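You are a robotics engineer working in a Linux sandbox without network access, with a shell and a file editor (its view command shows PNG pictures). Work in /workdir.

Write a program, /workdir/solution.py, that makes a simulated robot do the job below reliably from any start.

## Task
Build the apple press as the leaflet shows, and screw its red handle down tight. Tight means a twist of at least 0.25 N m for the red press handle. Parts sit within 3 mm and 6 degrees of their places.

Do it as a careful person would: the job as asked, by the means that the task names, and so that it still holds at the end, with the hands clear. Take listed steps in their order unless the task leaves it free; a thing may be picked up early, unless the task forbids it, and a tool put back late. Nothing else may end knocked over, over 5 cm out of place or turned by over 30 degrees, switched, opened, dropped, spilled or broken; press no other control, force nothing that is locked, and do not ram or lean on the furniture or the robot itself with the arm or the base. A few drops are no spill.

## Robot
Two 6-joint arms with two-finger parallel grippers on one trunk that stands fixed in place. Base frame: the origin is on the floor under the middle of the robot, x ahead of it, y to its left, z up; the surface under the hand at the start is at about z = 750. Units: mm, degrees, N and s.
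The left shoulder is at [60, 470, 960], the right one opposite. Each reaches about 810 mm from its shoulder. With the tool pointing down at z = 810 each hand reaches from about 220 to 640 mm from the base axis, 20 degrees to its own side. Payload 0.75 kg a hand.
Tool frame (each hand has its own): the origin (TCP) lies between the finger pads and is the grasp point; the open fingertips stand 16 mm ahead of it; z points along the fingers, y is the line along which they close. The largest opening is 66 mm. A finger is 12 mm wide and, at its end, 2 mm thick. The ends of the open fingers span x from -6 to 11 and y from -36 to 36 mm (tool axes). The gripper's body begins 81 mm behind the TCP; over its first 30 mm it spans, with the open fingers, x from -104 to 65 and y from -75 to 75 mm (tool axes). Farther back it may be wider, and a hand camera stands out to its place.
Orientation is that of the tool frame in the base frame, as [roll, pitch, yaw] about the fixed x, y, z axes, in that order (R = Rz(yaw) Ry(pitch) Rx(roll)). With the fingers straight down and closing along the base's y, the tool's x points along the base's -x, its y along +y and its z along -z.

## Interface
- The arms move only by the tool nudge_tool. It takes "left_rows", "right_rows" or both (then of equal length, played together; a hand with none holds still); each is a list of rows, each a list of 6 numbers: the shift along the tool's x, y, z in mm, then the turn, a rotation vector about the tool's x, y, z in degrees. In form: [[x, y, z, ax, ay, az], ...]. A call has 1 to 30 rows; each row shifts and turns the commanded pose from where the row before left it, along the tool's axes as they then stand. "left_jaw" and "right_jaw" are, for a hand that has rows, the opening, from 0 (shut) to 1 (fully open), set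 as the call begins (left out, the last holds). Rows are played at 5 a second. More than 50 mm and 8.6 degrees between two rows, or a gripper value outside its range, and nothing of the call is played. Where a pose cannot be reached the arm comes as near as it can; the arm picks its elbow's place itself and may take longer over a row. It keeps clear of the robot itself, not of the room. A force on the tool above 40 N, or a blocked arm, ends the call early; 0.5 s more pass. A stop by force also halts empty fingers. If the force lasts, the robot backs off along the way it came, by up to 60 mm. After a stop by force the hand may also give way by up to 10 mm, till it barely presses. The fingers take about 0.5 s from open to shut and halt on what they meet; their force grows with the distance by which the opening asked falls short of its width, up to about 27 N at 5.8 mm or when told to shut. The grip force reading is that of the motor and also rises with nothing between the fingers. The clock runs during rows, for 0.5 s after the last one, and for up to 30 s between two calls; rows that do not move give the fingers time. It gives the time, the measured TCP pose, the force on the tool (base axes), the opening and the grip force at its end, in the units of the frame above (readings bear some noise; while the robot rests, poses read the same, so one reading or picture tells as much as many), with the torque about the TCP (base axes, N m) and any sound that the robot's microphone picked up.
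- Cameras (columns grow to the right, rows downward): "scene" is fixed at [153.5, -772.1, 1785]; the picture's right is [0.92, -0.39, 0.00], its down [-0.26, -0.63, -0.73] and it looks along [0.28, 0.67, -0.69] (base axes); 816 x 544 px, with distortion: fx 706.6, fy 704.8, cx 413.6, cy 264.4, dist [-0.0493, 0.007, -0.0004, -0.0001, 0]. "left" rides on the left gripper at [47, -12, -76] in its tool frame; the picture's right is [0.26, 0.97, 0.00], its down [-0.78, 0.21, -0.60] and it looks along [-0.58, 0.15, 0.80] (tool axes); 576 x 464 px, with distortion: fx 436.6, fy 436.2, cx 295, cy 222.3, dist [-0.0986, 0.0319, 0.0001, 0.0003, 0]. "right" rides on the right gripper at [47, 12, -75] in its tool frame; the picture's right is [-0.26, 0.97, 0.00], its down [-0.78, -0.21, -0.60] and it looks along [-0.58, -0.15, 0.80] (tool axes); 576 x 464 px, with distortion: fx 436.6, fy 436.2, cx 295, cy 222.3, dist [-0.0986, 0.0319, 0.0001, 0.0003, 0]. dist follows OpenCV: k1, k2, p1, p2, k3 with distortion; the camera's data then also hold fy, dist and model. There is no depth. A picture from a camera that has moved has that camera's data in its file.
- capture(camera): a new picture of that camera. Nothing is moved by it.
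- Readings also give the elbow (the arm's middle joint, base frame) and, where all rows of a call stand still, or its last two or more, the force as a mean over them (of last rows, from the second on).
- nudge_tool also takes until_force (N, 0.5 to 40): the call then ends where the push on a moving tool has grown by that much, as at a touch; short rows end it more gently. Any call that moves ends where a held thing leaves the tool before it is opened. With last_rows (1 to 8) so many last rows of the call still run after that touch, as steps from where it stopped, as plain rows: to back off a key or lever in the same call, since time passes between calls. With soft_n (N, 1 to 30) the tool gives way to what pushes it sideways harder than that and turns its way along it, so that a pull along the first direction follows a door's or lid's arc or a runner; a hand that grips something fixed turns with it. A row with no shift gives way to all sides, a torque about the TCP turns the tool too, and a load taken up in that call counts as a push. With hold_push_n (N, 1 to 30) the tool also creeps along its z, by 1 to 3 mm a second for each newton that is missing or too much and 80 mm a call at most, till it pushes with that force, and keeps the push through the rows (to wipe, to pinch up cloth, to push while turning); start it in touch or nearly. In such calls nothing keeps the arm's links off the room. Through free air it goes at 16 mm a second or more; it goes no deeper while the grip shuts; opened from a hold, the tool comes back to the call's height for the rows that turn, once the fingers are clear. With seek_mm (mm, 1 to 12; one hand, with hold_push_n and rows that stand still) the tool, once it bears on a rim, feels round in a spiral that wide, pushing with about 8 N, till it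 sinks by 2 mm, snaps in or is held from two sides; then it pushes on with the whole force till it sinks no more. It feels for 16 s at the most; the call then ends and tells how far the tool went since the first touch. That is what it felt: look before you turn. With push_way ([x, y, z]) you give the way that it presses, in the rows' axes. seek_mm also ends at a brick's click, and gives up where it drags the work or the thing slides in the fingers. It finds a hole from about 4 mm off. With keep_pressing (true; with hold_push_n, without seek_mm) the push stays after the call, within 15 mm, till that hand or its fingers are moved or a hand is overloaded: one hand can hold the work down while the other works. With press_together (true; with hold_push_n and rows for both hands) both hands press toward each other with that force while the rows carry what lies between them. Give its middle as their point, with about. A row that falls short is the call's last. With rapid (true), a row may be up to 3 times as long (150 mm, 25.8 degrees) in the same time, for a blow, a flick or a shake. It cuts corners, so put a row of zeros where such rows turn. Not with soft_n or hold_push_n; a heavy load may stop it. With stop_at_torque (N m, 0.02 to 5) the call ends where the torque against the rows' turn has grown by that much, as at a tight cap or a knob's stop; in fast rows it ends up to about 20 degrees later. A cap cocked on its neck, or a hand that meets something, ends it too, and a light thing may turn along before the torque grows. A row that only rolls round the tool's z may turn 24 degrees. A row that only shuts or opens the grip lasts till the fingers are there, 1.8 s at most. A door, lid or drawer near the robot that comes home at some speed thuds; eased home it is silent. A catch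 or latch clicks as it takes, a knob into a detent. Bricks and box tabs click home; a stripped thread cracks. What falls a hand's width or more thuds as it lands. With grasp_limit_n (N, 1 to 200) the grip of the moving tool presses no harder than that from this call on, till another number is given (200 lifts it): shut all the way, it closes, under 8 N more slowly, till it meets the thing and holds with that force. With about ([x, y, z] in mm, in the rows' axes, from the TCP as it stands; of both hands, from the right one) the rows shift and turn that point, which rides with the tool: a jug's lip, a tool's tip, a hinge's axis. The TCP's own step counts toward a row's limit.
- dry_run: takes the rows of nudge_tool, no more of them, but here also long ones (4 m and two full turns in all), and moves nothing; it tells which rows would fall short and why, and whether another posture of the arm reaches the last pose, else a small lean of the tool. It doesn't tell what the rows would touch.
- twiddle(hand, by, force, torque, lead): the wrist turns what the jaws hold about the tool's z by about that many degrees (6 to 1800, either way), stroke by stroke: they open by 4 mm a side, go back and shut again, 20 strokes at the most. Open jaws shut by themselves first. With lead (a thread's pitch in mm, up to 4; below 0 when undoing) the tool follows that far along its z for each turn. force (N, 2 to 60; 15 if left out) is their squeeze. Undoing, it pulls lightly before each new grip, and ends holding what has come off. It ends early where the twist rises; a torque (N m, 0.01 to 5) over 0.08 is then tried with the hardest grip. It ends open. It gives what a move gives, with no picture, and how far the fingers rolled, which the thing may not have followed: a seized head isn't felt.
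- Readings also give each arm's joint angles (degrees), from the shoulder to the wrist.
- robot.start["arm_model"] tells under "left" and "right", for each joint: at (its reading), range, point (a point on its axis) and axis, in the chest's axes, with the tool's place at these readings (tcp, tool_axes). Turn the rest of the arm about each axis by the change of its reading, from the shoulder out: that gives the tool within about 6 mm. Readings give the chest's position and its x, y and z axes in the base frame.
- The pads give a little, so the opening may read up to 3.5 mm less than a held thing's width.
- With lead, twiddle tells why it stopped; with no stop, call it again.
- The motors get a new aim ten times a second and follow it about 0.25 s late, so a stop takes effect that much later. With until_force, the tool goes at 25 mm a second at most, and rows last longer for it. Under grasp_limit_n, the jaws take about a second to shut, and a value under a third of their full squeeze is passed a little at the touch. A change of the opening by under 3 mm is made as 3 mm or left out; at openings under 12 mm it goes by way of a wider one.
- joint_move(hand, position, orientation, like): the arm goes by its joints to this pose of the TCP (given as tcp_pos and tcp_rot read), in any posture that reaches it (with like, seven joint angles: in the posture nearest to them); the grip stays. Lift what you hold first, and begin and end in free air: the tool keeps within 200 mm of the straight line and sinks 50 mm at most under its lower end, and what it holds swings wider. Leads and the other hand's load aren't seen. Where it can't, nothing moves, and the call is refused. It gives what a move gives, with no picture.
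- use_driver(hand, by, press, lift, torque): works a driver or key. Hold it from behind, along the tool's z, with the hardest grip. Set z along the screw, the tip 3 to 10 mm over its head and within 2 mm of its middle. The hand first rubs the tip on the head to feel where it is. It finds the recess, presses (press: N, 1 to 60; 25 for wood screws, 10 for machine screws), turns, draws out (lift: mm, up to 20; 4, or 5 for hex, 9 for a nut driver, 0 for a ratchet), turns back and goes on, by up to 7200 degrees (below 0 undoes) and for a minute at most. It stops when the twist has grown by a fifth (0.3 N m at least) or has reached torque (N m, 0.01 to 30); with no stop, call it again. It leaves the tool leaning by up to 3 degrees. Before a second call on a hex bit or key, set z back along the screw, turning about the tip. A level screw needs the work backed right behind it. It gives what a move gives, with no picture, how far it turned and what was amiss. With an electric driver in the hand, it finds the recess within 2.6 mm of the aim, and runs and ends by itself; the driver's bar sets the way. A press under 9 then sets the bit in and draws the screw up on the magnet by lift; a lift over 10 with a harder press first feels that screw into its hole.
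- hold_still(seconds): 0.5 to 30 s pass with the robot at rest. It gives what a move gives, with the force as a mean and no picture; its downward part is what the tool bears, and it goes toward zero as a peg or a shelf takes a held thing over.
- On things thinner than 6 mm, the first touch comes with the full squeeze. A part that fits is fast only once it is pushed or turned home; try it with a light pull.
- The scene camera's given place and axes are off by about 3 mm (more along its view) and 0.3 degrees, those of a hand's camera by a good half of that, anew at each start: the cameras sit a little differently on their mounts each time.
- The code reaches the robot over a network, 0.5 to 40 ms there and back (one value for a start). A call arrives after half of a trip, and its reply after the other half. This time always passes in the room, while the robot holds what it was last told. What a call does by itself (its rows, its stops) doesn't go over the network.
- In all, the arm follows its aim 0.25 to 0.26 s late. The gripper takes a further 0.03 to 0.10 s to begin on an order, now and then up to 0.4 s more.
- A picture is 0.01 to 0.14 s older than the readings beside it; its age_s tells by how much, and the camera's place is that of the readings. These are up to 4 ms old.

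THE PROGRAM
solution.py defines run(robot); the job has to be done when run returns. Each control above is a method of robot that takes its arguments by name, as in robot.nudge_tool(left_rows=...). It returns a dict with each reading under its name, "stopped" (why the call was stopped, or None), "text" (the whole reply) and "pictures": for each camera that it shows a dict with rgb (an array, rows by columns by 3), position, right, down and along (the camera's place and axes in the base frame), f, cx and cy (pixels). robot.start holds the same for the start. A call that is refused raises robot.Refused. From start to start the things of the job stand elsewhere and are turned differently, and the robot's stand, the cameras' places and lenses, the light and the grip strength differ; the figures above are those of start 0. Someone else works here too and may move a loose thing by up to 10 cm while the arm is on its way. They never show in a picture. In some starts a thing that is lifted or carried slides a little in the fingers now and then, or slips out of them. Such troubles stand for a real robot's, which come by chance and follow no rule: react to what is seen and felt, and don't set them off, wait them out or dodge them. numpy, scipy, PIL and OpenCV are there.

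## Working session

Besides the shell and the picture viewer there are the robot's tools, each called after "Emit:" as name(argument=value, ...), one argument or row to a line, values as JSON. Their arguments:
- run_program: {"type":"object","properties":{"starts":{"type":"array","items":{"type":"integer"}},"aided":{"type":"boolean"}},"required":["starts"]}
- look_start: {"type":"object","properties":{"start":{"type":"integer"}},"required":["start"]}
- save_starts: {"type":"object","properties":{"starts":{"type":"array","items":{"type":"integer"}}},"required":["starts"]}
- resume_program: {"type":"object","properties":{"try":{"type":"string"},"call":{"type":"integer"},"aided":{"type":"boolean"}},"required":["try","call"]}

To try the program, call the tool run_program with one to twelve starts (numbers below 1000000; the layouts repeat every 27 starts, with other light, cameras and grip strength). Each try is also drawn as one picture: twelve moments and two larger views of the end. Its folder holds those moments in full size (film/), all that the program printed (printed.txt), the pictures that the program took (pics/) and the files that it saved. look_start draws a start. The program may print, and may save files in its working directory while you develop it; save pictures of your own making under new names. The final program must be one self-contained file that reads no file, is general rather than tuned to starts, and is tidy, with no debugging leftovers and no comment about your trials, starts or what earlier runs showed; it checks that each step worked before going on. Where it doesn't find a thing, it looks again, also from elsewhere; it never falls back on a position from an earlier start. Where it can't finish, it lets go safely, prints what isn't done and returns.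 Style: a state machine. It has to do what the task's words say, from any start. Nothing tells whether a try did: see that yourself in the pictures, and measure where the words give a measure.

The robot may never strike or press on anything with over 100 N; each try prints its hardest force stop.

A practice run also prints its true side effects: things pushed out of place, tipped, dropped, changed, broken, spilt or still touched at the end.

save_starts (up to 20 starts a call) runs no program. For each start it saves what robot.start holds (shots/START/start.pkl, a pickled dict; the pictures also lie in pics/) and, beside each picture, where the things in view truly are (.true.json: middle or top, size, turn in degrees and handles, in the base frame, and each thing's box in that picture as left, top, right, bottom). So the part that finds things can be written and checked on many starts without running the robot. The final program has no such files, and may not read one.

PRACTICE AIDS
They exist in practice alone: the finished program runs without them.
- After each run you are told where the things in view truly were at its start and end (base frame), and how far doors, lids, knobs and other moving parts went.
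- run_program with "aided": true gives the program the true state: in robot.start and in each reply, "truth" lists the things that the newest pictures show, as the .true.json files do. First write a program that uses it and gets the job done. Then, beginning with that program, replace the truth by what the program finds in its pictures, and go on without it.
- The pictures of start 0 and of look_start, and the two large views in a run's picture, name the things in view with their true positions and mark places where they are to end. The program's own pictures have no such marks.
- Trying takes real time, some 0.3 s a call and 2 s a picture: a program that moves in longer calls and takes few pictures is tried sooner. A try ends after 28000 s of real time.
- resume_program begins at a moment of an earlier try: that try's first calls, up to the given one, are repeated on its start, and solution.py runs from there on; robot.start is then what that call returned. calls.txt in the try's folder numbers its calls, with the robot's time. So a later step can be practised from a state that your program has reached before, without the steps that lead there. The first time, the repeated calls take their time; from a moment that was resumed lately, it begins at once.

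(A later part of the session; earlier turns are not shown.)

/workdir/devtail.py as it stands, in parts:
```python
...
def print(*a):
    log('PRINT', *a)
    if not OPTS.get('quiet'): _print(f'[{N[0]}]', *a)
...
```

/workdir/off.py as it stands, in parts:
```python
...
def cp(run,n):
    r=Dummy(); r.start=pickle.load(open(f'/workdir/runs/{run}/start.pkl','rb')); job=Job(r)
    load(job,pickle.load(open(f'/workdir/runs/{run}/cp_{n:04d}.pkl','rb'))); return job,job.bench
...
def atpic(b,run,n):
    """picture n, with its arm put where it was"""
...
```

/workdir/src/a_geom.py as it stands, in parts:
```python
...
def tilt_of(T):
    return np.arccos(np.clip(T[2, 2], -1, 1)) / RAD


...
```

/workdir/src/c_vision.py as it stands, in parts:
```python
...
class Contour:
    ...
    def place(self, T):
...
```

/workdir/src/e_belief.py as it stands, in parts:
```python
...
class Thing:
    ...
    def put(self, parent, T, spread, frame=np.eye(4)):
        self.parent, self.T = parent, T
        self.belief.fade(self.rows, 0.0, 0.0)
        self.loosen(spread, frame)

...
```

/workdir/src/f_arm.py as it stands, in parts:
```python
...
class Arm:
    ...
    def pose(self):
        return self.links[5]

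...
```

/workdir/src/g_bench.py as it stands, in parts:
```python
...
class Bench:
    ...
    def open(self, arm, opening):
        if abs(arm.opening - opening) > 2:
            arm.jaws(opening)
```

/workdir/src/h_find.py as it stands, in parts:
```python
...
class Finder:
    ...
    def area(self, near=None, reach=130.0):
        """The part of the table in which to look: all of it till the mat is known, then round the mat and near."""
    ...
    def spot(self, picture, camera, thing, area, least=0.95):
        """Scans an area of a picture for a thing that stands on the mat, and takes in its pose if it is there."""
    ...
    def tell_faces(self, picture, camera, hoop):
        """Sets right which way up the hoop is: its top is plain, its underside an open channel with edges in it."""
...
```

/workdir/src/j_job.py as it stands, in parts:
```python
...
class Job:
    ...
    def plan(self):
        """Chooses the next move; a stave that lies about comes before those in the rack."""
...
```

```bash
cd /workdir && cat src/h_find.py; cat src/i_plan.py
```

```text
# ---------------------------------------------------------------- finding things

ROOM = np.array([220.0, 820, -480, 800])
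SCAN_TURNS = {'mat': [0], 'stand': range(0, 90, 10), 'full rack': range(0, 180, 6), 'floor': (0, 10, 20),
              'handle': range(0, 180, 15)}
COCKED = (2.0, 2.0, 11.0, 8.0, 8.0, 4.0)
LIKE_TURNS = {'pan': range(0, 360, 4), 'floor': (0, 30, 60)}


class Finder:
    """Finds things whose place is not known, and how they lie."""

    def __init__(self, bench):
        self.bench, self.dismissed = bench, []

    def area(self, near=None, reach=130.0):
        """The part of the table in which to look: all of it till the mat is known, then round the mat and near."""
        area = ROOM
        if self.bench.mat.T is not None:
            corners = apply(self.bench.mat.pose(), self.bench.mat.kind.shape.corners)[:, :2]
            area = np.c_[corners.min(axis=0) - (40, 120), corners.max(axis=0) + 120].ravel()
        if near is None:
            return area
        return np.clip(np.repeat(near[:2], 2) + reach * np.array([-1, 1, -1, 1]), area[[0, 0, 2, 2]] - [0, -9] * 2,
                       area[[1, 1, 3, 3]] - [9, 0] * 2)

    def focus(self, camera):
        """The point of the table that a hand's camera faces; None for the scene camera."""
        eye = camera.pose()
        return eye[:3, 3] + eye[:3, 2] * (eye[2, 3] - TABLE) / max(0.3, -eye[2, 2]) if camera.parent else None

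    def flat(self, W):
        """Whether a thing at this pose stands upright at the level of the mat."""
        return tilt_of(W) < 3 and abs(W[2, 3] - self.bench.top.T[2, 3]) < 7

    def rests(self, thing, name):
        """The ways in which a thing may stand, as poses over the room's origin."""
        rests = [self.bench.top.pose() @ turn('z', yaw) for yaw in SCAN_TURNS.get(name, [0])]
        if thing.T is not None and not self.flat(thing.pose()):
            rests.append(shift(*-thing.pose()[:2, 3]) @ thing.pose())
        return rests

    def spot(self, picture, camera, thing, area, least=0.95):
        """Scans an area of a picture for a thing that stands on the mat, and takes in its pose if it is there."""
        bench, view = self.bench, inv(camera.pose())
        name = 'full rack' if thing is bench.rack else thing.name
        kind = KINDS[name]
        others = bench.covers(view, [thing])
        paint = picture.paint(kind.colour, [body for body in others if body[0].radius < 400])
        found = []
        for merit, W in scan(picture, view, kind, self.rests(thing, name), area, paint, others, bench.rng)[:3]:
            if merit > 0.62 and not any(best > merit + 0.3 for best, _, _ in found):
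                fit, flat = self.settle(picture, view, kind, W, others)
                fit = self.orient(picture, kind, fit, LIKE_TURNS.get(name, ()), others)
                if fit.count >= 16:
                    found.append((fit.score + 0.5 * picture.share(paint, apply(fit.T, kind.core)), fit, flat))
        merit, fit, flat = max(found, key=lambda place: place[0], default=(0, None, None))
        if merit < least:
            return False
        T = inv(bench.top.pose()) @ camera.pose() @ fit.T
        if flat and self.flat(camera.pose() @ fit.T):
            thing.put(bench.top, shift(*T[:2, 3]) @ turn('z', yaw_of(T)), (20, 20, 0.25, 0.2, 0.2, 8))
        else:
            thing.put(bench.top, T, (20, 20, 5, 5, 5, 8))
        if name == 'full rack':
            self.fill_rack()
        bench.adopt(picture, camera, thing, fit)
        return True

    def clues(self, picture, view, part):
        """A map of a part's colour, undecided where things of a like colour are known to be."""
        bench, grey = self.bench, part.kind.colour == GREY
        unlike = [thing for thing in bench.things() if thing is part or not thing.kind.resembles(part.kind)]
        paint = picture.paint(part.kind.colour, bench.covers(view, unlike, None if grey else []), 0.45)
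        if grey:
            paint *= picture.fill(np.full_like(paint, 0.45), apply(view @ bench.mat.pose(), bench.mat.kind.shape.points), 1.0)
        return paint

    def retrieve(self, picture, camera, part, area, berths):
        """Looks for a part that may lie anyhow in an area, or sit in one of the places berths."""
        bench, kind, view = self.bench, part.kind, inv(camera.pose())
        others = bench.covers(view, [part])
        bodies = [(thing.kind.shape, thing.pose()) for thing in bench.things([part])]
        ground = Ground(bodies, area, bench.mat.pose()[2, 3] - MAT)
        guesses = [(berth.pose(), np.array(COCKED) / 2, np.eye(3), 0.08, []) for berth in berths]
        for W in rummage(picture, view, kind, ground, self.clues(picture, view, part), bench.rng)[:8]:
            guesses.append((W, np.r_[3, 3, 3, np.maximum(3 / kind.gyration / RAD, (0, 0, 10))], np.eye(3), 0.0, bodies))
            V = ground.level(kind, W)
            if V is not None:
                guesses.append((V, np.array([5, 5, 0.4, 0.3, 0.3, 8]), V[:3, :3].T, 0.06, bodies))
        paint, found = picture.paint(kind.colour), []
        for W, spread, axes, bonus, solid in guesses:
            frame = pose(kind.shape.middle, axes)
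            root = adjoint(frame) * spread
            fit = search(picture, kind.shape, view @ W, root @ root.T, others, bench.rng)
            fit = self.orient(picture, kind, fit, LIKE_TURNS.get(part.name, ()), others)
            core = self.telling(view, part, fit.T)
            sunk = -bench.gaps(apply(camera.pose() @ fit.T, kind.skin)[None], np.zeros(len(kind.skin)), solid)[0]
            if any(norm(apply(camera.pose() @ fit.T, kind.shape.middle) - place) < 20 for place in self.dismissed):
                continue
            if fit.count >= 35 and len(core) > 0.28 * len(kind.core) and sunk < 4 and (part.name == 'stave' or fit.variety() > 0.1):
                found.append((fit.merit + 0.5 * picture.share(paint, core) + bonus, fit, 1.5 * spread, frame))
        merit, fit, spread, frame = max(found, key=lambda place: place[0], default=(0, None, None, None))
        if merit < 1.12:
            return False
        part.put(bench.mat, inv(view @ bench.mat.pose()) @ fit.T, spread, frame)
        bench.adopt(picture, camera, part, fit)
        return True

    def telling(self, view, part, T):
        """The points of a part, at the pose T in a camera, whose colour tells whether it is there.

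        They are not hidden and, for a stave, not seen before another stave.
        """
        core = apply(T, part.kind.core)
        lines = [(cover, core, -1.5) for cover in self.bench.covers(view, [part])]
        if part.name == 'stave':
            lines += [((stave.kind.shape, view @ stave.pose(), 0), 2 * core, 0.0) for stave in self.bench.staves
                      if stave is not part and stave.T is not None]
        return core[~np.any([shape.hides(inv(W)[:3, 3], apply(inv(W), ends), grow) for (shape, W, _), ends, grow in lines], axis=0)]

    def confirm(self, picture, camera, part):
        """Whether a part is seen where it is believed to be; of the turns that look much alike, the best is taken."""
        bench = self.bench
        fit = bench.measure(picture, camera, part, 0.7)
        if fit.good and part.name == 'stave':
            core = self.telling(inv(camera.pose()), part, fit.T)
            return len(core) < 4 or picture.share(picture.paint(WOOD), core) > 0.5
        if fit.good:
            best = self.orient(picture, part.kind, fit, LIKE_TURNS.get(part.name, ()), bench.covers(inv(camera.pose()), [part]))
            turned = yaw_of(inv(fit.T) @ best.T)
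            if abs(turned) > 15:
                part.relabel(turn('z', turned))
                part.loosen((0, 0, 0, 0, 0, 4))
                fit = bench.measure(picture, camera, part, 0.7)
        return fit.good

    def tell_faces(self, picture, camera, hoop):
        """Sets right which way up the hoop is: its top is plain, its underside an open channel with edges in it."""
        view = inv(camera.pose())
        eye = inv(view @ hoop.pose())[:3, 3]
        spokes = apply(view @ hoop.pose(), np.vstack([circle(r, HOOP * (eye[2] > 0), 36) for r in np.arange(48, 57.1, 0.5)]))
        pixels = picture.project(spokes)
        seen = picture.inside(pixels)
        for shape, T, _ in self.bench.covers(view, [hoop]):
            seen &= ~shape.hides(inv(T)[:3, 3], apply(inv(T), spokes), 2.0)
        u, v = np.where(seen, pixels.T + 0.5, 0).astype(int)
        edged = (picture.gaps[:, v, u].min(axis=0) == 0).reshape(-1, 36).any(axis=0)[seen.reshape(-1, 36).all(axis=0)]
        self.dbg = (edged.mean(), len(edged), eye[2] / norm(eye))
        if len(edged) > 11 and abs(eye[2]) > 0.45 * norm(eye) and (edged.mean() > 0.5) == (eye[2] > 0):
            hoop.relabel(HOOP_OVER)

    def dismiss(self, part):
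        """Takes what was seen for something else, until the search has come to its end."""
        self.dismissed.append(apply(part.pose(), part.kind.shape.middle))
        part.lose()

    def review(self, picture, camera, near, but):
        """Checks the loose parts round a place; True if one of them is found to have been moved."""
        moved = False
        for part in self.bench.parts:
            if part is not but and part.parent in (self.bench.top, self.bench.mat):
                was = part.pose()[:3, 3]
                if norm((was - near)[:2]) < 170 + part.kind.shape.radius and not self.bench.measure(picture, camera, part).good:
                    self.spot(picture, camera, part, self.area(was), 1.15)
                    moved = moved or norm(part.pose()[:3, 3] - was) > 6
        return moved

    def tour(self, near=None):
        """Pictures of the table, each with its camera: of a likely place, then of all, then of piece by piece."""
        bench = self.bench
        area = self.area()
        spots = [np.array([x, y, TABLE]) for x in np.arange(area[0] + 80, area[1] - 60, 150)
                 for y in np.arange(area[2] + 130, area[3] - 60, 160)]
        if near is not None:
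            near = np.r_[near[:2], TABLE]
            spots = [near] + sorted(spots + [near], key=lambda spot: norm(spot - near))
        for k, spot in enumerate(spots):
            if k == (near is not None):
                for rank in range(2):
                    for arm in bench.arms:
                        bench.park(arm, rank)
                    yield bench.shoot(bench.scene), bench.scene
            camera = bench.overlook(spot)
            if camera:
                yield bench.look(camera), camera

    def fill_rack(self):
        for stave, hole in zip(self.bench.staves, HOLES):
            stave.put(self.bench.rack, hole, IN_SLOT)

    def leanings(self, kind, W):
        """The ways in which a part near W may hang over the mat's edge."""
        mat = self.bench.mat
        if mat.T is None or not kind.holds:
            return
        T, size = inv(mat.pose()) @ W, mat.kind.shape.corners.max(axis=0)
        for axis in (0, 1):
            out = np.eye(3)[axis] * np.sign(T[axis, 3])
            if T[:3, 3] @ out > size[axis] - 22:
                for tilt in (0, 7, 14, 22, 32, 44):
                    L = small(np.r_[0, 0, 0, tilt * np.cross(UP, out)]) @ (turn('z', yaw_of(T)) if tilt_of(T) < 50 else pose(R=T[:3, :3]))
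                    yield mat.pose() @ shift(*T[:2, 3], -MAT - apply(L, kind.shape.corners)[:, 2].min()) @ L

    def settle(self, picture, view, kind, W, others):
        """The best fit of a thing found near W, and whether it stands flat on the mat."""
        def attempt(V, spread):
            return search(picture, kind.shape, view @ V, np.diag(np.square(spread)), others, self.bench.rng)

        best, flat, mat = attempt(W, (3, 3, 1.5, 0.6, 0.6, 6) if self.flat(W) else (3, 3, 3, 4, 4, 4)), True, self.bench.mat
        eye, seen = inv(view)[:3, 3], apply(W, kind.shape.middle)
        for V in self.leanings(kind, W):
            middle = apply(V, kind.shape.middle)
            V = pose(eye + (seen - eye) * (middle[2] - eye[2]) / (seen[2] - eye[2]) - middle) @ V
            if tilt_of(V) < 50 and unit(eye - middle) @ V[:3, 2] < 0.2:
                continue
            fit = attempt(V, (4, 4, 2, 4, 4, 8))
            sunk = -mat.kind.shape.distance(apply(inv(view @ mat.pose()) @ fit.T, kind.shape.corners)).min()
            if fit.count >= 16 and fit.merit - 0.03 * max(0, sunk - 1.5) > best.merit + 0.05 * flat:
                best, flat = fit, False
        return best, flat

    @staticmethod
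    def orient(picture, kind, fit, turns, others):
        """Of the turns that leave a part looking much the same, the one that fits best."""
        def support(degrees):
            contour = Contour(picture, kind.shape, fit.T @ turn('z', degrees), others)
            return (contour.offsets(2.0)[1] - 0.5).sum() if len(contour) else -np.inf

        if not turns or fit.count < 16:
            return fit
        T = fit.T @ turn('z', max(turns, key=support))
        return Fit(picture, kind.shape, T, np.diag(np.square([2, 2, 1, 0.5, 0.5, 4])), others, T)


# ---------------------------------------------------------------- choosing grasps

BACK_OFF, LIFT, HOVER = 45.0, 36.0, 18.0
ANGLES = np.arange(0, 360, 15.0)


class Place:
    """Where a part is to go: an upright frame in a parent, the turns about its axis that do as well,
    the heights above it at which the part must be in line, and how the part rests in the frame."""

    def __init__(self, parent, T, spins, gates, rise=None, final=False, rest=np.eye(4)):
        self.parent, self.T, self.spins, self.gates, self.final = parent, T, np.array(spins), gates, final
        self.rise, self.rest = gates[0] + HOVER if rise is None else rise, rest

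    def pose(self):
        return self.parent.pose() @ self.T

    def spun(self, degrees):
        spins = (self.spins - degrees) % 360
        return Place(self.parent, self.T @ turn('z', degrees), spins, self.gates, self.rise, self.final, self.rest)

    def offset(self, part):
        """A part's pose relative to the one that it is to have."""
        return inv(self.pose()) @ part.pose() @ inv(self.rest)

    def holds(self, part):
        off = self.offset(part)
        return norm(off[:2, 3]) < 4 and abs(off[2, 3]) < 3.2 and tilt_of(off) < 4


class Move:
    """One part taken by one arm to one place."""

    def __init__(self, arm, part, hold, opening, postures, place, merit):
        self.arm, self.part, self.opening = arm, part, opening
        self.grasp, self.width, self.drop = hold.T, hold.width, hold.drop * place.final
        self.pick_posture, self.place_posture = postures
        self.place, self.merit, self.stalls = place, merit, 0


def approach_opening(width, tight):
    return width + 9 if tight else min(WIDEST, max(width + 20, 40))


def release_opening(width):
    return max(width + 4.5, 13.0)


class Planner:
    """Rates each way to hold a part, where it lies and where it goes, by reach and clearance.

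    Postures in which a move has just failed are shunned.
    """

    def __init__(self, bench):
        self.bench, self.shunned = bench, []

    def rate(self, arm, part, holds, W, rise, angles, opening, dropping=False, astride=True):
        """Merits [angle, hold] of holding the part at the pose W, and the postures to do so.

        With astride, the open hand must also keep clear of the part itself.
        """
        obstacles = self.bench.obstacles([part])
        grasps = np.array([shift(z=hold.drop * dropping) @ hold.T for hold in holds])
        tools = (W @ turn('z', ANGLES)[:, None] @ grasps)[:, :, None]
        q = joints_for(arm.side, np.broadcast_to(tools, tools.shape[:2] + (2, 4, 4)), np.array([False, True]))
        ways = [tools @ shift(z=-s * BACK_OFF) for s in (0.2, 0.55, 1)] + [shift(z=s * rise) @ tools for s in (0.3, 0.65, 1)]
        path = np.stack([q] + [joints_like(arm.side, way, q) for way in ways], axis=3)
        room = arm.slack(path).min(axis=3)
        steady = np.abs(np.nan_to_num(path - q[..., None, :])).max(axis=(3, 4)) < 50
        merits = np.where((room > 2) & steady & angles[:, None, None], np.minimum(room, 16) / 4, -np.inf)
        merits -= np.nan_to_num(np.abs(q[..., 3])) / 90
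        merits -= 6 * np.nan_to_num(np.maximum(0, arm.strain(q, part) - arm.TOO_HEAVY)) ** 2
        for posture in self.shunned:
            merits -= 1.5 * (np.abs(q - posture).max(axis=-1) < 12)
        best = merits.argmax(axis=2)[..., None]
        merits = np.take_along_axis(merits, best, 2)[..., 0]
        path = np.take_along_axis(path, best[..., None, None], 2)[:, :, 0]
        widths = np.array([hold.width for hold in holds])
        for width in set(widths):
            able = np.isfinite(merits) & (widths == width)
            if able.any():
                itself = self.bench.clearance(arm, path[able][:, :4].reshape(-1, 6), [(part.kind.shape, W)] * astride,
                                              opening(width), most=4)
                gaps = self.bench.clearance(arm, path[able].reshape(-1, 6), obstacles, opening(width), most=6)
                gaps = gaps.reshape(-1, 7).min(axis=1)
                fits = (gaps > 0.8) & (itself.reshape(-1, 4).min(axis=1) > 0.8)
                merits[able] += np.where(fits, 4 * np.log(np.maximum(gaps, 0.1) / 6) / 2, -np.inf)
        return merits, path[:, :, 0]

    def picks(self, arm, part, W, tight=False):
        return self.rate(arm, part, part.kind.holds, W, LIFT, ANGLES % part.kind.sides == 0,
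                         lambda width: approach_opening(width, tight)) + (tight,)

    def drops(self, arm, part, place):
        angles = np.isin(ANGLES, (place.spins[:, None] + ANGLES[ANGLES % part.kind.sides == 0]) % 360)
        return self.rate(arm, part, part.kind.holds, place.pose(), place.rise, angles, release_opening, place.final)

    def pair(self, arm, part, place, picks, drops):
        """The best move from ratings at both ends; None if no hold does for both."""
        spins = place.spins
        merits = np.array([picks[0] + np.roll(drops[0], -round(spin / 15), axis=0) for spin in spins])
        merits += [hold.merit for hold in part.kind.holds] + 0.3 * self.bench.rng.random(merits.shape)
        s, a, k = np.nonzero(np.isfinite(merits))
        if not len(s):
            return None
        grasps = turn('z', ANGLES[a]) @ np.array([hold.T for hold in part.kind.holds])[k]
        first, last = picks[1][a, k], drops[1][(a + np.round(spins[s] / 15).astype(int)) % len(ANGLES), k]
        halfway = tool_at(arm.side, (first + last) / 2) @ inv(grasps)
        tumble = np.arccos(np.clip(halfway[:, 2, 2], -1, 1)) / RAD
        merits = merits[s, a, k] - tumble * (0.015 + part.kind.kg / 3) - np.abs(first - last).max(axis=1) / 150
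        merits -= 1.5 * (first[:, 4] * last[:, 4] < 0)
        n = merits.argmax()
        hold = part.kind.holds[k[n]]._replace(T=grasps[n])
        return Move(arm, part, hold, approach_opening(hold.width, picks[2]), (first[n], last[n]),
                    place.spun(spins[s[n]]), merits[n] + 0.8)

    def towards(self, arm, part, holds, starts, place, tight=False):
        """The best move to a place by one of a few holds, which begin at the postures starts; None if none gets there."""
        laid = [hold._replace(T=place.rest @ hold.T) for hold in holds]
        if min(hold.T[2, 2] for hold in laid) > (-0.7 if tilt_of(place.rest) else 0.1):
            return None
        merits, postures = self.rate(arm, part, laid, place.pose(), place.rise, np.isin(ANGLES, place.spins),
                                     release_opening, place.final, False)
        merits += [hold.merit for hold in holds] - np.nan_to_num(np.abs(postures - starts).max(axis=2)) / 60
        a, k = np.unravel_index(merits.argmax(), merits.shape)
        if np.isfinite(merits[a, k]):
            return Move(arm, part, holds[k], approach_opening(holds[k].width, tight), (starts[k], postures[a, k]),
                        place.spun(ANGLES[a]), merits[a, k])
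        return None

    def onward(self, move, places):
        """How a move can go on to the first of these places that the part, as it now sits in the fingers, can reach."""
        hold = Hold(inv(move.part.T), move.width, 0.0, move.drop)
        moves = (self.towards(move.arm, move.part, [hold], move.arm.q[None], place) for place in places)
        return next(filter(None, moves), None)

    def aside(self, move):
        """How a held part can be put down out of the way."""
        return self.onward(move, itertools.chain(self.stages(move.part), self.layings(move.part)))

    def seats(self, part):
        """Where a part belongs in the press; for a stave, the free slots, the farthest first."""
        bench, height = self.bench, SEATS[part.name]
        if part.name == 'stave':
            slots = [Place(bench.floor, T, (0, 180), [98, 20], 104, True) for T in bench.vacant(bench.floor, part)]
            return sorted(slots, key=lambda slot: -norm((slot.pose()[:3, 3] - SHOULDERS['left'])[:2]))
        gates = [SPINDLE + 4 - height] + [COLLAR + 4 - height] * (part.name in ('pan', 'floor'))
        spins = ANGLES[ANGLES % {'pan': 360, 'floor': 90}.get(part.name, 15) == 0]
        if part.name == 'hoop':
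            return [Place(bench.floor, shift(z=height - SEATS['floor']), spins, gates + [21], final=True)]
        spout = turn('z', 180 + wrap(yaw_of(bench.stand.T), 90) - yaw_of(bench.stand.T))
        return [Place(bench.stand, shift(z=height) @ spout, spins, gates, final=True)]

    def holes(self, stave):
        return [Place(self.bench.rack, T, (0, 180), [RACK + 4]) for T in self.bench.vacant(self.bench.rack, stave)]

    def spots(self, part, margin, rest=np.eye(4)):
        """The places on the mat that leave a part, resting like this, a margin all round."""
        bench = self.bench
        corners = apply(rest, part.kind.shape.corners) * [1, 1, 0]
        corners = corners[ConvexHull(corners[:, :2]).vertices]
        edge = bench.mat.kind.shape.corners.max(axis=0) - 0.6 * corners[:, 1].max() - 3 - margin
        spots = np.array([shift(x, y) for x in np.arange(-edge[0], edge[0], 15) for y in np.arange(-edge[1], edge[1], 15)])
        others = [(thing.kind.shape, thing.pose()) for thing in bench.things([part, bench.mat])] + [(PLATFORM, np.eye(4))]
        points = np.vstack([corners * share + z * UP for share in (1, 0.5) for z in (6, 42)])
        free = np.array([bench.gaps(apply(bench.mat.pose() @ spots @ turn('z', spin), points), np.zeros(len(points)), others, margin + 1)
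                         for spin in (ANGLES if np.ptp(norm(corners, axis=1)) > 5 else [0])]) > margin
        free = np.broadcast_to(free, (len(ANGLES), len(spots))).T
        return [Place(bench.mat, T, ANGLES[spins], [5.0], rest=rest) for T, spins in zip(spots, free) if spins.mean() > 0.45]

    @staticmethod
    def apart(places, cost, gap, count):
        """The cheapest of these places that lie a gap from each other."""
        at = np.array([place.pose()[:3, 3] for place in places]).reshape(-1, 3)
        return [places[k] for k in distinct(at, -np.array([cost(point) for point in at]), count, gap, len(at))]

    def stages(self, part):
        """Places where a part can be stood to be taken up anew, the handiest for both hands first."""
        bench = self.bench
        places = self.holes(part) if part.name == 'stave' else self.spots(part, 12)
        if part in (bench.hoop, bench.piston):
            places += [Place(bench.rack, shift(0, y, RACK), ANGLES, [5.0]) for y in (67.5, 22.5, -22.5)]
        places = [place for place in places if place.parent is bench.mat or self.free(part, place)]
        return self.apart(places, lambda point: max(norm(point - at) for at in SHOULDERS.values()), 40, 6)

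    def free(self, part, place):
        """Whether no loose thing lies in a part's way down to a place."""
        loose = [(other.kind.shape, other.pose()) for other in self.bench.parts
                 if other is not part and other.T is not None and not other.seated]
        skin = apply(place.pose() @ np.array([shift(z=z) for z in (0, 8, 20, 40)]) @ place.rest, part.kind.skin)
        return bool(self.bench.gaps(skin, np.zeros(len(part.kind.skin)), loose).min() > 2)

    def layings(self, part):
        """Places, the nearest first, where a part can be laid down and then be taken in a hold that stands it up."""
        kind, at = part.kind, part.pose()[:3, 3]
        for place in self.apart(self.spots(part, 20, kind.toppled[0]) if kind.spare else [], lambda point: norm(point - at), 60, 24):
            holds = [hold._replace(T=place.rest @ turn('z', a) @ hold.T) for hold in kind.spare
                     for a in range(0, 360, max(kind.sides, 90)) if hold.T[2, 2] < -0.42]
            merits = self.rate(self.bench.nearer(place.pose()[:3, 3]), part, [hold for hold in holds if hold.T[2, 2] < -0.5],
                               place.pose(), LIFT, np.isin(ANGLES, place.spins[::2]), lambda width: width + 20, astride=False)[0]
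            spins = ANGLES[merits.max(axis=1) > 0.8]
            for rest, a in itertools.product(kind.toppled, range(0, 360, kind.sides)) if len(spins) else ():
                yield Place(place.parent, place.T, spins, place.gates, rest=rest @ turn('z', a))

    def plan(self, parts):
        """The next move towards getting one of these like parts to a seat, the first if it can be; None if there is none."""
        fitter, seats = self.bench.left, self.seats(parts[0])
        seat = next((seat for seat in seats if self.free(parts[0], seat)), seats[0])
        if tilt_of(parts[0].pose()) > 50:
            return self.rescue(parts[0], seats)
        parts = sorted(parts, key=lambda part: norm(part.pose()[:3, 3] - SHOULDERS['left']))
        drops = self.drops(fitter, parts[0], seat)
        moves = []
        for tight in (False, True):
            moves += [self.pair(fitter, part, seat, self.picks(fitter, part, part.pose(), tight), drops) for part in parts[:3]]
            moves = [move for move in moves if move]
            if any(move.merit > 2.5 for move in moves):
                return max(moves, key=lambda move: move.merit)
        for move in self.relays(parts[-1], seat, drops):
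            moves.append(move)
            if max(move.merit for move in moves) > 3 - len(moves) / 2:
                break
        return max(moves, key=lambda move: move.merit) if moves else self.rescue(parts[0], seats)

    def relays(self, part, seat, drops):
        """Moves that put a part down where the left hand can take it to its seat."""
        fitter = self.bench.left
        for tight, arm in itertools.product((False, True), self.bench.arms[::-1]):
            picks = self.picks(arm, part, part.pose(), tight)
            for stage in self.stages(part) if np.isfinite(picks[0]).any() else ():
                there = self.drops(arm, part, stage)
                for spins in stage.spins[::3, None] if part is self.bench.pan else [stage.spins]:
                    stage.spins = spins
                    first = self.pair(arm, part, stage, picks, there)
                    then = first and self.pair(fitter, part, seat, self.picks(fitter, part, first.place.pose()), drops)
                    if then:
                        first.merit = min(first.merit, then.merit) - 2.5
                        yield first

    def rescue(self, part, seats):
        """A move for a part that lies awkwardly: to stand it up or, failing that, to lay it down in the open."""
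        bench, kind = self.bench, part.kind
        holds, grasps = list(kind.holds) + kind.spare, []
        for F, arm, tight in itertools.product([np.eye(4)] + END_FOR_END.get(part.name, []), bench.arms, (False, True)):
            merits, postures = self.rate(arm, part, holds, part.pose() @ F, LIFT, ANGLES % kind.sides == 0,
                                         lambda width: approach_opening(width, tight))
            merits += 0.5 * bench.rng.random(merits.shape) - tight
            best = [(a, k) for k, a in enumerate(merits.argmax(axis=0)) if np.isfinite(merits[a, k])]
            if best:
                grasps.append((F, arm, tight, [holds[k]._replace(T=turn('z', ANGLES[a]) @ holds[k].T, merit=merits[a, k])
                                               for a, k in best], np.array([postures[at] for at in best])))
        for places in itertools.chain([seats + self.stages(part)], zip(self.layings(part))) if grasps else ():
            moves = [(self.towards(arm, part, chosen, starts, place, tight), F) for F, arm, tight, chosen, starts in grasps
                     for place in places if arm is bench.left or not place.final]
            move, F = max([found for found in moves if found[0]], key=lambda found: found[0].merit, default=(None, None))
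            if move:
                part.relabel(F)
                return move
        return None
```

```bash
cd /workdir && cat devtail.py; cat src/b_parts.py
```

```text
# ======== development tail: logging, overlays, checkpoints
import pickle, os, time, traceback
np.set_printoptions(suppress=True, precision=2, linewidth=170)
LOGF = None
N = [0]
OVER = {}
def log(*a):
    LOGF.write(f'[{N[0]}] ' + ' '.join(str(x) for x in a) + '\n'); LOGF.flush()
_print = print
def print(*a):
    log('PRINT', *a)
    if not OPTS.get('quiet'): _print(f'[{N[0]}]', *a)
class Proxy:
    def __init__(s, r, start): s.r = r; s.start = start; s.Refused = r.Refused; s.last = start; s.truth = None
    def __getattr__(s, k):
        def f(**a):
            N[0] += 1
            try: rep = getattr(s.r, k)(**a)
            except s.Refused as e:
                N[0] -= 1; log('REFUSED', k, e); raise
            if k == 'capture':
                rep['pictures'][a['camera']]['n'] = N[0]
                if rep.get('truth'): s.truth = rep['truth']
            else:
                s.last = rep
                extra = {x: v for x, v in rep.items() if not x.startswith(('left_', 'right_', 'chest')) and x not in ('t', 'text', 'stopped', 'pictures', 'truth') and 'joints allow' not in x and 'stop' not in x}
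                if rep['stopped'] or extra: log('REPLY', k, rep['stopped'], extra)
            return rep
        return f
_pinit = Picture.__init__
def pinit(s, data):
    _pinit(s, data); s.n = data.get('n', 0)
Picture.__init__ = pinit
def overlay(picture, camera, fit):
    key = f'{picture.n:04d}_{camera.name}'
    if key not in OVER:
        OVER.clear(); OVER[key] = []
    c = fit.contour
    if len(c) and fit.count:
        OVER[key].append(np.c_[c.pixels, fit.weight].astype(np.float32))
        pickle.dump(OVER[key], open(f'ov_{key}.pkl', 'wb'))
_measure = Bench.measure
def measure(s, picture, camera, thing, *a, **k):
    sd = np.sqrt(np.diag(s.prior(camera, thing)[2]))
    fit = _measure(s, picture, camera, thing, *a, **k)
    overlay(picture, camera, fit)
    if fit.count: log(f'  see {camera.name[0]} {thing.name} n{fit.count} s{fit.score:.2f} u{fit.surprise:.0f} d{norm(fit.T[:3,3]):.0f}', 'OK' if fit.good else 'BAD', 'off', fit.off.round(1), 'sd', sd.round(1))
    else: log(f'  see {camera.name[0]} {thing.name} nothing')
    return fit
Bench.measure = measure
_adopt = Bench.adopt
def adopt(s, picture, camera, thing, fit):
    _adopt(s, picture, camera, thing, fit); overlay(picture, camera, fit); W = thing.pose()
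    log(f'  found {camera.name[0]} {thing.name} n{fit.count} s{fit.score:.2f}', W[:3, 3].round(1), f'yaw {yaw_of(W):.1f} tilt {tilt_of(W):.1f}')
Bench.adopt = adopt
_glide = Arm.glide
def glide(s, *t, **k):
    r = _glide(s, *t, **k); d = twist(inv(t[-1]) @ s.pose()); R = t[-1][:3, :3]
    log(f'  glide {s.side[0]} miss', (R @ d[:3]).round(1), (R @ d[3:]).round(1), f"push{k['push']}" if k.get('push') else '', 'F', np.round(s.robot.last[s.side + '_wrist_force']).astype(int), f'w{s.opening}')
    return r
Arm.glide = glide
_swing = Arm.leg
def swing(s, q, *a):
    r = _swing(s, q, *a); log(f'  swing {s.side[0]}', q.round(0), 'miss', (s.q - q).round(1), f'w{s.opening}'); return r
Arm.leg = swing
_follow = Arm.follow
DROPS = {}
def follow(s, path):
    name = s.held.name; DROPS[name] = DROPS.get(name, 0) + 1; T = tool_at(s.side, path)[:, :3, 3]
    log(f'  follow {s.side[0]} {name} n{len(path)} from', s.pose()[:3, 3].round(0), 'to', T[-1].round(0), f'zmax {T[:,2].max():.0f} xmin {T[:,0].min():.0f}')
    rng = DROPS.setdefault('rng', np.random.default_rng(int(abs(s.robot.start['left_tcp_pos'][0] * 1000)) + int(OPTS.get('seed', 0))))
    odds = dict(x.split(':') for x in OPTS.get('drop', 'x:0').split(','))
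    if len(path) > 3 and rng.random() < float(odds.get(name, 0)) and DROPS.get('did' + name, 0) < (3 if name == 'stave' else 1):
        DROPS['did' + name] = DROPS.get('did' + name, 0) + 1; k = int(rng.random() ** 1.5 * (len(path) - 2)) + 1
        s.anchor(); orders, _ = s.orders(path); s.play(orders[:k]); s.anchor(); log('  FORCED DROP', name, s.held.pose()[:3, 3].round(0))
        s.play(orders[k:k + 2], **{s.side + '_jaw': min(1, (s.opening + 12) / WIDEST)}); raise Trouble('forced drop')
    _follow(s, path)
Arm.follow = follow
_lane = Bench.lane
def lane(s, arm, goal):
    r = _lane(s, arm, goal)
    if r is None: log('  NO LANE')
    return r
Bench.lane = lane
_track = Bench.track
def track(s, picture, camera, thing, *a, **k):
    T = thing.T; fit = _track(s, picture, camera, thing, *a, **k); d = twist(inv(T) @ thing.T)
    if norm(d[:3]) > 4 or norm(d[3:5]) > 5: log('  shifted', thing.name, d.round(1))
    return fit
Bench.track = track
_roll = Arm.roll
def roll(s, F, a, c, **k):
    r = _roll(s, F, a, c, **k); log(f'  roll {a:.0f} {c:.0f} twist {r:.2f}'); return r
Arm.roll = roll
_jaws = Arm.jaws
def jaws(s, o):
    _jaws(s, o); log(f'  jaws {s.side[0]} {o:.1f} -> {s.opening}')
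Arm.jaws = jaws
def nodes(b): return b.belief.nodes
def save(job, state):
    b = job.bench; ns = nodes(b)
    ref = lambda x: None if x is None else ns.index(x)
    d = dict(P=b.belief.P, state=state.__name__, n=N[0], casts=b.casts, last={k: v for k, v in b.robot.last.items() if k != 'pictures'},
             job={k: v for k, v in vars(job).items() if isinstance(v, (int, float, str, dict)) or k in ('views',)}, nodes=[], part=ref(job.part))
    for x in ns:
        if isinstance(x, Arm): d['nodes'].append(dict(errors=x.errors, read=x.read, order=x.order, lagv=vars(x.lag), strained=x.strained))
        else: d['nodes'].append(dict(parent=ref(x.parent), T=x.T, seated=x.seated, near=x.near))
    pickle.dump(d, open(f'cp_{N[0]:04d}.pkl', 'wb'))
def load(job, d):
    b = job.bench; ns = nodes(b); b.belief.P = d['P']; b.casts = d['casts']; vars(job).update(d['job'])
    for x, v in zip(ns, d['nodes']):
        vars(x).update(v)
        if 'lagv' in v: vars(x.lag).update(v['lagv'])
        if not isinstance(x, Arm): x.parent = None if v['parent'] is None else ns[v['parent']]
    if d.get('part'): job.part = ns[d['part']]
    b.take(d['last']); b.robot.last = d['last']
class Done(BaseException): pass
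def step(s, state):
    b = s.bench; name = state.__name__
    if name in ('choose', 'search', 'inspect') and (name == 'choose' or s.tries) and not any(a.held for a in b.arms): save(s, state)
    seated = sum(p.seated for p in b.parts)
    if name == 'choose' and seated >= int(OPTS.get('stop', 99)) or name == OPTS.get('until') or s.troubles > int(OPTS.get('troubles', 999)) or N[0] > int(OPTS.get('calls', 1500)): raise Done
    if name == 'withdraw' and 'lenient' in OPTS and s.part and not s.part.seated and s.part.name not in ('pan', 'floor'): print('SKIP', s.part.name); s.part.seated = True; return s.choose
    t = time.process_time(); log(f'== {name} seated {seated} t {b.robot.last["t"]}')
    try: nxt = state()
    except (Trouble, b.robot.Refused): raise
    except Exception: log('BUG', traceback.format_exc()); _print('BUG', traceback.format_exc()[-500:]); raise
    if name == 'redirect': log(f'  onward final {s.move.place.final} rest {tilt_of(s.move.place.rest):.0f} to', s.move.place.pose()[:3,3].round(0))
    if name == 'plan' and nxt == s.approach:
        m = s.move; log(f'  move {m.arm.side} {m.part.name} at {m.part.pose()[:3,3].round(0)} w{m.width} lean {180-tilt_of(m.grasp):.0f} merit {m.merit:.1f} final {m.place.final} rest {tilt_of(m.place.rest):.0f} to {m.place.pose()[:3,3].round(0)}', m.pick_posture.round(0), m.place_posture.round(0))
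    if name == 'stroke': T = inv(b.stand.pose()) @ b.handle.pose(); log(f'  handle z {T[2,3]:.1f} yaw {yaw_of(T):.0f}')
    if name == 'lower': log(f'  height {s.height():.1f}')
    if name == 'check' and s.move: log('  placed', twist(s.move.place.offset(s.move.part)).round(1))
    if name == 'calibrate':
        for a in b.arms: log(a.side, a.errors[0], np.sqrt(np.diag(b.belief.P)[a.rows[:6]]), twist(inv(MOUNTS[a.side]) @ a.camera.T))
    if time.process_time() - t > 5: log(f'  cpu {time.process_time() - t:.0f}')
    return nxt
Job.step = step
def run(robot):
    global LOGF
    LOGF = open('log.txt', 'w'); t0 = time.time()
    if 'resume' in OPTS:
        folder, n = OPTS['resume'].split(':'); N[0] = int(n)
        start = pickle.load(open(f'/workdir/runs/{folder}/start.pkl', 'rb'))
    else: start = robot.start
    pickle.dump(start, open('start.pkl', 'wb'))
    job = Job(Proxy(robot, start)); state = job.survey
    if 'resume' in OPTS:
        d = pickle.load(open(f'/workdir/runs/{folder}/cp_{int(n):04d}.pkl', 'rb')); load(job, d); state = getattr(job, d['state'])
    try:
        if 'hook' in OPTS:
            g = dict(globals(), job=job, b=job.bench, robot=job.bench.robot); exec(open('/workdir/' + OPTS['hook']).read(), g)
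        else: job.run(state)
    except Done: pass
    except Exception: _print(traceback.format_exc()[-1500:])
    _print('seated', sum(p.seated for p in job.bench.parts), 'troubles', job.troubles, 'real', round(time.time() - t0), 'cpu', round(time.process_time()))
    LOGF.close()


# ---------------------------------------------------------------- the kit (z = 0 under each part)

TABLE, MAT = 750.0, 12.0
SPINDLE, COLLAR = 170.6, 62.3
SLOTS = [turn('z', 30 * k) @ shift(52.0) for k in range(12)]
HOLES = [shift(55 * i - 27.5, 45 * j - 112.5) for j in range(6) for i in range(2)]
RACK, HOOP, BAR = 18.0, 19.3, 23.2
HOOP_OVER = shift(z=HOOP) @ turn('x', 180)
SEATS = {'pan': 30.0, 'floor': 34.0, 'stave': 34.0, 'hoop': 107.5, 'piston': 64.0, 'washer': 146.0,
         'handle': 166.0}
SCREWED, PITCH = 156.0, 1.75


def mat_shape():
    low, high = rectangle(340, 846, -MAT), rectangle(340, 846, 0)
    return Shape(12).solid(low, high).loop(high)


def stand_shape():
    foot, top = rectangle(162, 162, 0.8, 25.2), rectangle(155.7, 155.7, 11.2, 22.7)
    low, high = rectangle(18.2, 18.2, 30), rectangle(18.2, 18.2, 57.3)
    shape = Shape().solid(foot, top).loop(foot).loop(top).drum(66.3, 11.2, 30, 58.3)
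    shape.solid(low, high, rectangle(11, 11, COLLAR)).loop(low).loop(high).sides(low, high)
    return shape.rod(5.8, COLLAR, 5.8, SPINDLE - 2.2).rod(5.8, SPINDLE - 2.2, 3.85, SPINDLE).rim(3.85, SPINDLE)


def rack_shape():
    top = rectangle(84.2, 269.2, RACK, 12.2)
    shape = Shape().solid(rectangle(84.2, 269.2, 0, 12.2), top).loop(top)
    for hole in HOLES:
        shape.loop(apply(hole, rectangle(11.5, 23.6, RACK)))
    return shape


def stave_shape(shape=None, T=np.eye(4)):
    foot, low, high, top = (apply(T, rectangle(*r)) for r in ((4.6, 16.6, 0), (8, 20, 2.2), (8, 20, 87.8), (4.6, 16.6, 90)))
    return (shape or Shape(3)).solid(foot, low, high, top).loop(foot).loop(low).loop(high).loop(top).sides(low, high)


def full_rack_shape():
    shape = rack_shape()
    for hole in HOLES:
        stave_shape(shape, hole)
    return shape


def pan_shape():
    shape = Shape().ring(80, 76.3, 3.6, 20).solid(circle(80, 0), circle(80, 3.6)).loop(rectangle(18.6, 18.6, 3.6))
    lower = np.abs(np.hypot(*shape.points[:, :2].T) - 80) < 0.1
    shape.points[lower & (shape.points[:, 2] < 4), 2] = 0
    for y in (-11.2, -9.7, 9.7, 11.2):
        shape.line((80, y, 19), (107.5, y, 19))
    return shape.solid(box(79, 107.5, -11.2, 11.2, 4, 19))


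def floor_shape():
    shape = Shape(3).drum(65.7, 0, 16).drum(17.4, 16, 30).loop(rectangle(18.6, 18.6, 30))
    for slot in SLOTS:
        shape.loop(apply(slot, rectangle(10.65, 22.7, 16)))
    return shape


def handle_shape():
    dome = [circle(14.45 * np.cos(a * RAD), 28.2 + 3.5 * np.sin(a * RAD)) for a in (-30, 0, 30, 55, 75)]
    ends = [rectangle(w, w, way * x, w / 2 - 2) for way in (1, -1) for w, x in ((12, 46), (9.7, 48.8), (4.8, 50))]
    bar = apply(shift(z=BAR) @ turn('y', 90), np.vstack(ends))
    return Shape(2.5).rim(14.4, 0).rod(14.4, 0, 14.4, 28.2).blob(*dome).blob(bar)


# A way to hold a part: the tool's pose in the part's frame, the width between the fingers,
# how good it is, and how high over its place the part has to be let go.
Hold = namedtuple('Hold', 'T width merit drop')


def grips(width, lowest, leans, across=0.0, merit=0.0, drop=0.0):
    """Holds from above. The fingers close along the part's x axis, turned by across, and reach down to lowest."""
    found = []
    for lean, roll in itertools.product(leans, (0, 180)):
        T = turn('z', across + 90) @ turn('y', 180 + lean) @ turn('z', roll) @ shift(-2.5, 0, -8)
        tips = apply(T, [[-6, 0, 16], [11, 0, 16]])
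        found.append(Hold(shift(z=lowest - tips[:, 2].min()) @ T, width, merit - 0.03 * abs(lean), drop))
    return found


def wall_grips(r, bore, top, lowest, leans):
    """Holds on a round wall; the inner finger spans a chord of it."""
    found = []
    flanks = np.linspace([[-5, 0, 16], [10, 0, 16]], [[-9, 0, -48], [24, 0, -48]], 64).reshape(-1, 3)
    for hold in grips(r - bore, lowest, leans):
        inside = apply(hold.T, flanks)
        ends = np.percentile(inside[inside[:, 2] < top, 1], (0, 100))
        chord = np.sqrt(bore ** 2 - (np.ptp(ends) / 2) ** 2)
        found.append(hold._replace(T=shift((r + chord) / 2, -ends.mean()) @ hold.T, width=round(r - chord)))
    return found


def lying_grips(width, depth, across):
    """Holds on a stave that lies on its side; the finger tips stop just short of the side on which it lies."""
    found = []
    for z, lean, roll in itertools.product((78, 64, 45), (42, 50, 58, 74, 90), (0, 180)):
        T = turn('y', 180 + lean) @ turn('z', roll)
        tips = apply(T, [[-6, 0, 16], [11, 0, 16]])
        T = turn('z', across + 90) @ shift(1.2 - depth / 2 - tips[:, 0].min(), 0, z - tips[:, 2].mean()) @ T
        found.append(Hold(T, width, 0.0, 0.0))
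    return found


def hoop_grips(leans, frames=(np.eye(4),)):
    return [hold._replace(T=F @ hold.T) for F in frames for hold in wall_grips(61.8, 43.2, HOOP, 3, leans)]


def bar_grips():
    """Holds on one end of the handle's bar, from all round it."""
    return [Hold(shift(33, 0, BAR) @ turn('x', side) @ turn('y', 180 + lean) @ turn('z', roll) @ shift(-2.5, 0, -10),
                 12, -0.03 * abs(lean), 0.0)
            for side, lean, roll in itertools.product(range(0, 360, 45), (0, 25, -25), (0, 180))]


def laid(shape, T):
    """The pose in which a shape, turned by T, lies on z = 0 with its middle over the origin."""
    return shift(*-apply(T, shape.middle * UP)[:2], -apply(T, shape.corners)[:, 2].min()) @ T


class Kind:
    """A kind of part: its shape, its colour at some points inside it, and how it can be held.

    spare holds are for a part that lies awkwardly; toppled are the turns in which it can lie without standing.
    """

    def __init__(self, shape, colour, core, period, kg=0.0, holds=(), sides=15, spare=(), toppled=()):
        self.shape, self.colour, self.core = shape, colour, np.array(core, float)
        self.period, self.kg, self.holds, self.sides = period, kg, holds, sides
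        self.spare, self.toppled = list(spare), [laid(shape, T) for T in toppled]
        eyes = np.array([[900.0, 0, 50], [0, 900, 50], [0, 1, 900]])
        self.skin = spread_out(np.vstack([shape.corners] + [shape.outline(eye)[0] for eye in eyes]), 110)
        self.gyration = np.sqrt(self.skin.var(axis=0).sum() - self.skin.var(axis=0))

    def resembles(self, other):
        low, high = np.maximum(self.colour, other.colour)[::2], np.minimum(self.colour, other.colour)[1::2]
        return (high - low).min() > 0.05


# Colours are ranges of log(red / green) and log(green / blue).
MAT_HUE = np.array([-0.155, -0.12])
GREY, BLUE, GREEN = (-0.1, 0.09, -0.09, 0.1), (-0.7, -0.08, -0.6, -0.06), (-1.2, -0.1, 0.05, 1.0)
WOOD, BRASS, RED = (0.09, 0.6, 0.12, 0.9), (0.0, 0.55, 0.42, 3.0), (0.5, 3.0, -0.4, 0.45)
LEANS = (0, 12, 22, 32, 42, 52, -12, -22, -32, -42, -52)
ROUND = 0

KINDS = {
    'mat': Kind(mat_shape(), BLUE, [(x, y, 0) for x in (-155, 0, 155) for y in np.linspace(-408, 408, 9)], 180),
    'stand': Kind(stand_shape(), GREEN, np.vstack([circle(40, 27, 8), rectangle(120, 120, 9)]), 90),
    'rack': Kind(rack_shape(), BLUE, [], 180),
    'full rack': Kind(full_rack_shape(), WOOD, [apply(T, (0, 0, z)) for T in HOLES for z in (45, 75)], 180),
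    'pan': Kind(pan_shape(), GREY, np.vstack([circle(30, 4, 6), circle(60, 4, 10)]), 360, 0.15,
                wall_grips(80, 76.3, 20, 6, LEANS + (62, -62))),
    'floor': Kind(floor_shape(), GREY, np.vstack([circle(30, 16, 6), circle(60, 12, 10)]), 90, 0.15,
                  grips(34.8, 17.5, (46, 52, 58, -46, -52, -58))),
    'stave': Kind(stave_shape(), WOOD, [(0, y, z) for y in (-5, 5) for z in range(5, 90, 10)], 180, 0.01,
                  grips(8, 68, LEANS) + grips(20, 77.5, LEANS, across=90, merit=-2.5, drop=10), 180,
                  lying_grips(20, 8, 90) + lying_grips(8, 20, 0) + lying_grips(8, 12, 0),
                  [turn('y', 90), turn('y', 90) @ turn('z', 90)]),
    'hoop': Kind(Shape().ring(61.8, 43.2, 0, HOOP), GREY, circle(52.5, 19, 16), ROUND, 0.15, hoop_grips(LEANS + (62, -62)), 15,
                 hoop_grips((54, 64, -54, -64), (np.eye(4), HOOP_OVER)), [turn('y', 90)]),
    'piston': Kind(Shape(3).solid(circle(40.3, 0), circle(42, 1.7)).drum(42, 1.7, 8).drum(12.75, 8, 82).rim(6.35, 82), GREEN,
                   np.vstack([circle(30, 8, 8), [(0, 0, z) for z in (30, 50, 70)]]), ROUND, 0.19,
                   grips(25.7, 60, LEANS + (62, -62)), 15, grips(25.7, 52, (62, 72, 90, 110)), [turn('y', 111.6)]),
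    'washer': Kind(Shape(2).drum(16, 0, 10).rim(7.4, 10), BRASS, circle(11.5, 8, 8), ROUND, 0.04,
                   grips(32, 1.5, LEANS, drop=13), toppled=[turn('y', 90)]),
    'handle': Kind(handle_shape(), RED, [(x, 0, 23) for x in (-42, -30, -18, 0, 18, 30, 42)] + [(0, 0, 10)], 180, 0.04,
                   grips(28.8, 6, LEANS, across=90), 180, bar_grips(), [turn('y', 90) @ turn('z', 90), turn('y', 175)]),
}
END_FOR_END = {'stave': [shift(z=90) @ turn('x', 180)], 'washer': [shift(z=10) @ turn('x', 180)]}
```

```bash
cd /workdir && python3 - <<'E'
s=open('src/h_find.py').read()
s=s.replace("        self.dbg = (edged.mean(), len(edged), eye[2] / norm(eye))\n","")
open('src/h_find.py','w').write(s)
E
cat > /tmp/t_flip.py <<'E'
exec(open('/workdir/off.py').read())
import time
run='025_start79'
job,b=cp(run,679)
p,cam=atpic(b,run,684)
h=b.hoop
ok=job.finder.spot(p,cam,h,job.finder.area(),1.05)
print(ok,h.pose()[:3,3],tilt_of(h.pose()))
job.finder.tell_faces(p,cam,h)
print(h.pose()[:3,3],tilt_of(h.pose()))
for k in range(4):
    t=time.time()
    m=job.planner.plan([h])
    print('move',m and (m.arm.side,m.place.final,tilt_of(m.place.rest),m.place.pose()[:3,3].round(),m.width,round(m.merit,2),m.pick_posture.round(),m.place_posture.round(), 'lean',180-tilt_of(h.pose()@m.grasp)),round(time.time()-t,1))
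    if not m or m.place.final: break
    h.put(m.place.parent,m.place.T@m.place.rest,(1,1,1,1,1,1))
    print('now',h.pose()[:3,3],tilt_of(h.pose()))
E
timeout 500 python3 /tmp/t_flip.py
```

```text
[0]   see r pan n102 s0.90 u0 d331 OK off [ 1.6 -0.6 -1.1 -0.  -0.1  0.1] sd [3.9 2.7 4.9 0.5 0.5 0.5]
[0]   see r floor n76 s0.81 u8 d329 OK off [-0.8  0.   0.1  0.1 -0.7 -0.2] sd [1.  0.3 0.8 0.3 0.3 0.2]
[0]   see r rack nothing
[0]   see r stand n108 s0.75 u16 d344 OK off [-0.5 -0.9  1.4 -0.6  0.2  0. ] sd [0.9 0.4 0.7 0.3 0.3 0.2]
[0]   found r hoop n250 s0.83 [515.7 -34.3 762.1] yaw 0.7 tilt 0.1
True [515.7  -34.25 762.08] 0.11526617518599604
[515.7  -34.29 781.38] 179.884733824814
move ('right', False, np.float64(90.0), array([463., -56., 761.]), 25, np.float64(4.93), array([ 47.,  48.,  88.,  78., -26., -57.]), array([30., 53., 63., 40., 76., 41.]), 'lean', np.float64(54.03144515315023)) 1.3
now [471.65 -60.98 823.11] 89.71306801969581
move ('left', True, np.float64(0.0), array([481., 130., 870.]), 20, np.float64(6.95), array([-53.,  45.,  89.,  11., -28., -72.]), array([ -28.,   29.,   88.,  -27.,   38., -131.]), 'lean', np.float64(74.3349513575411)) 21.8
```

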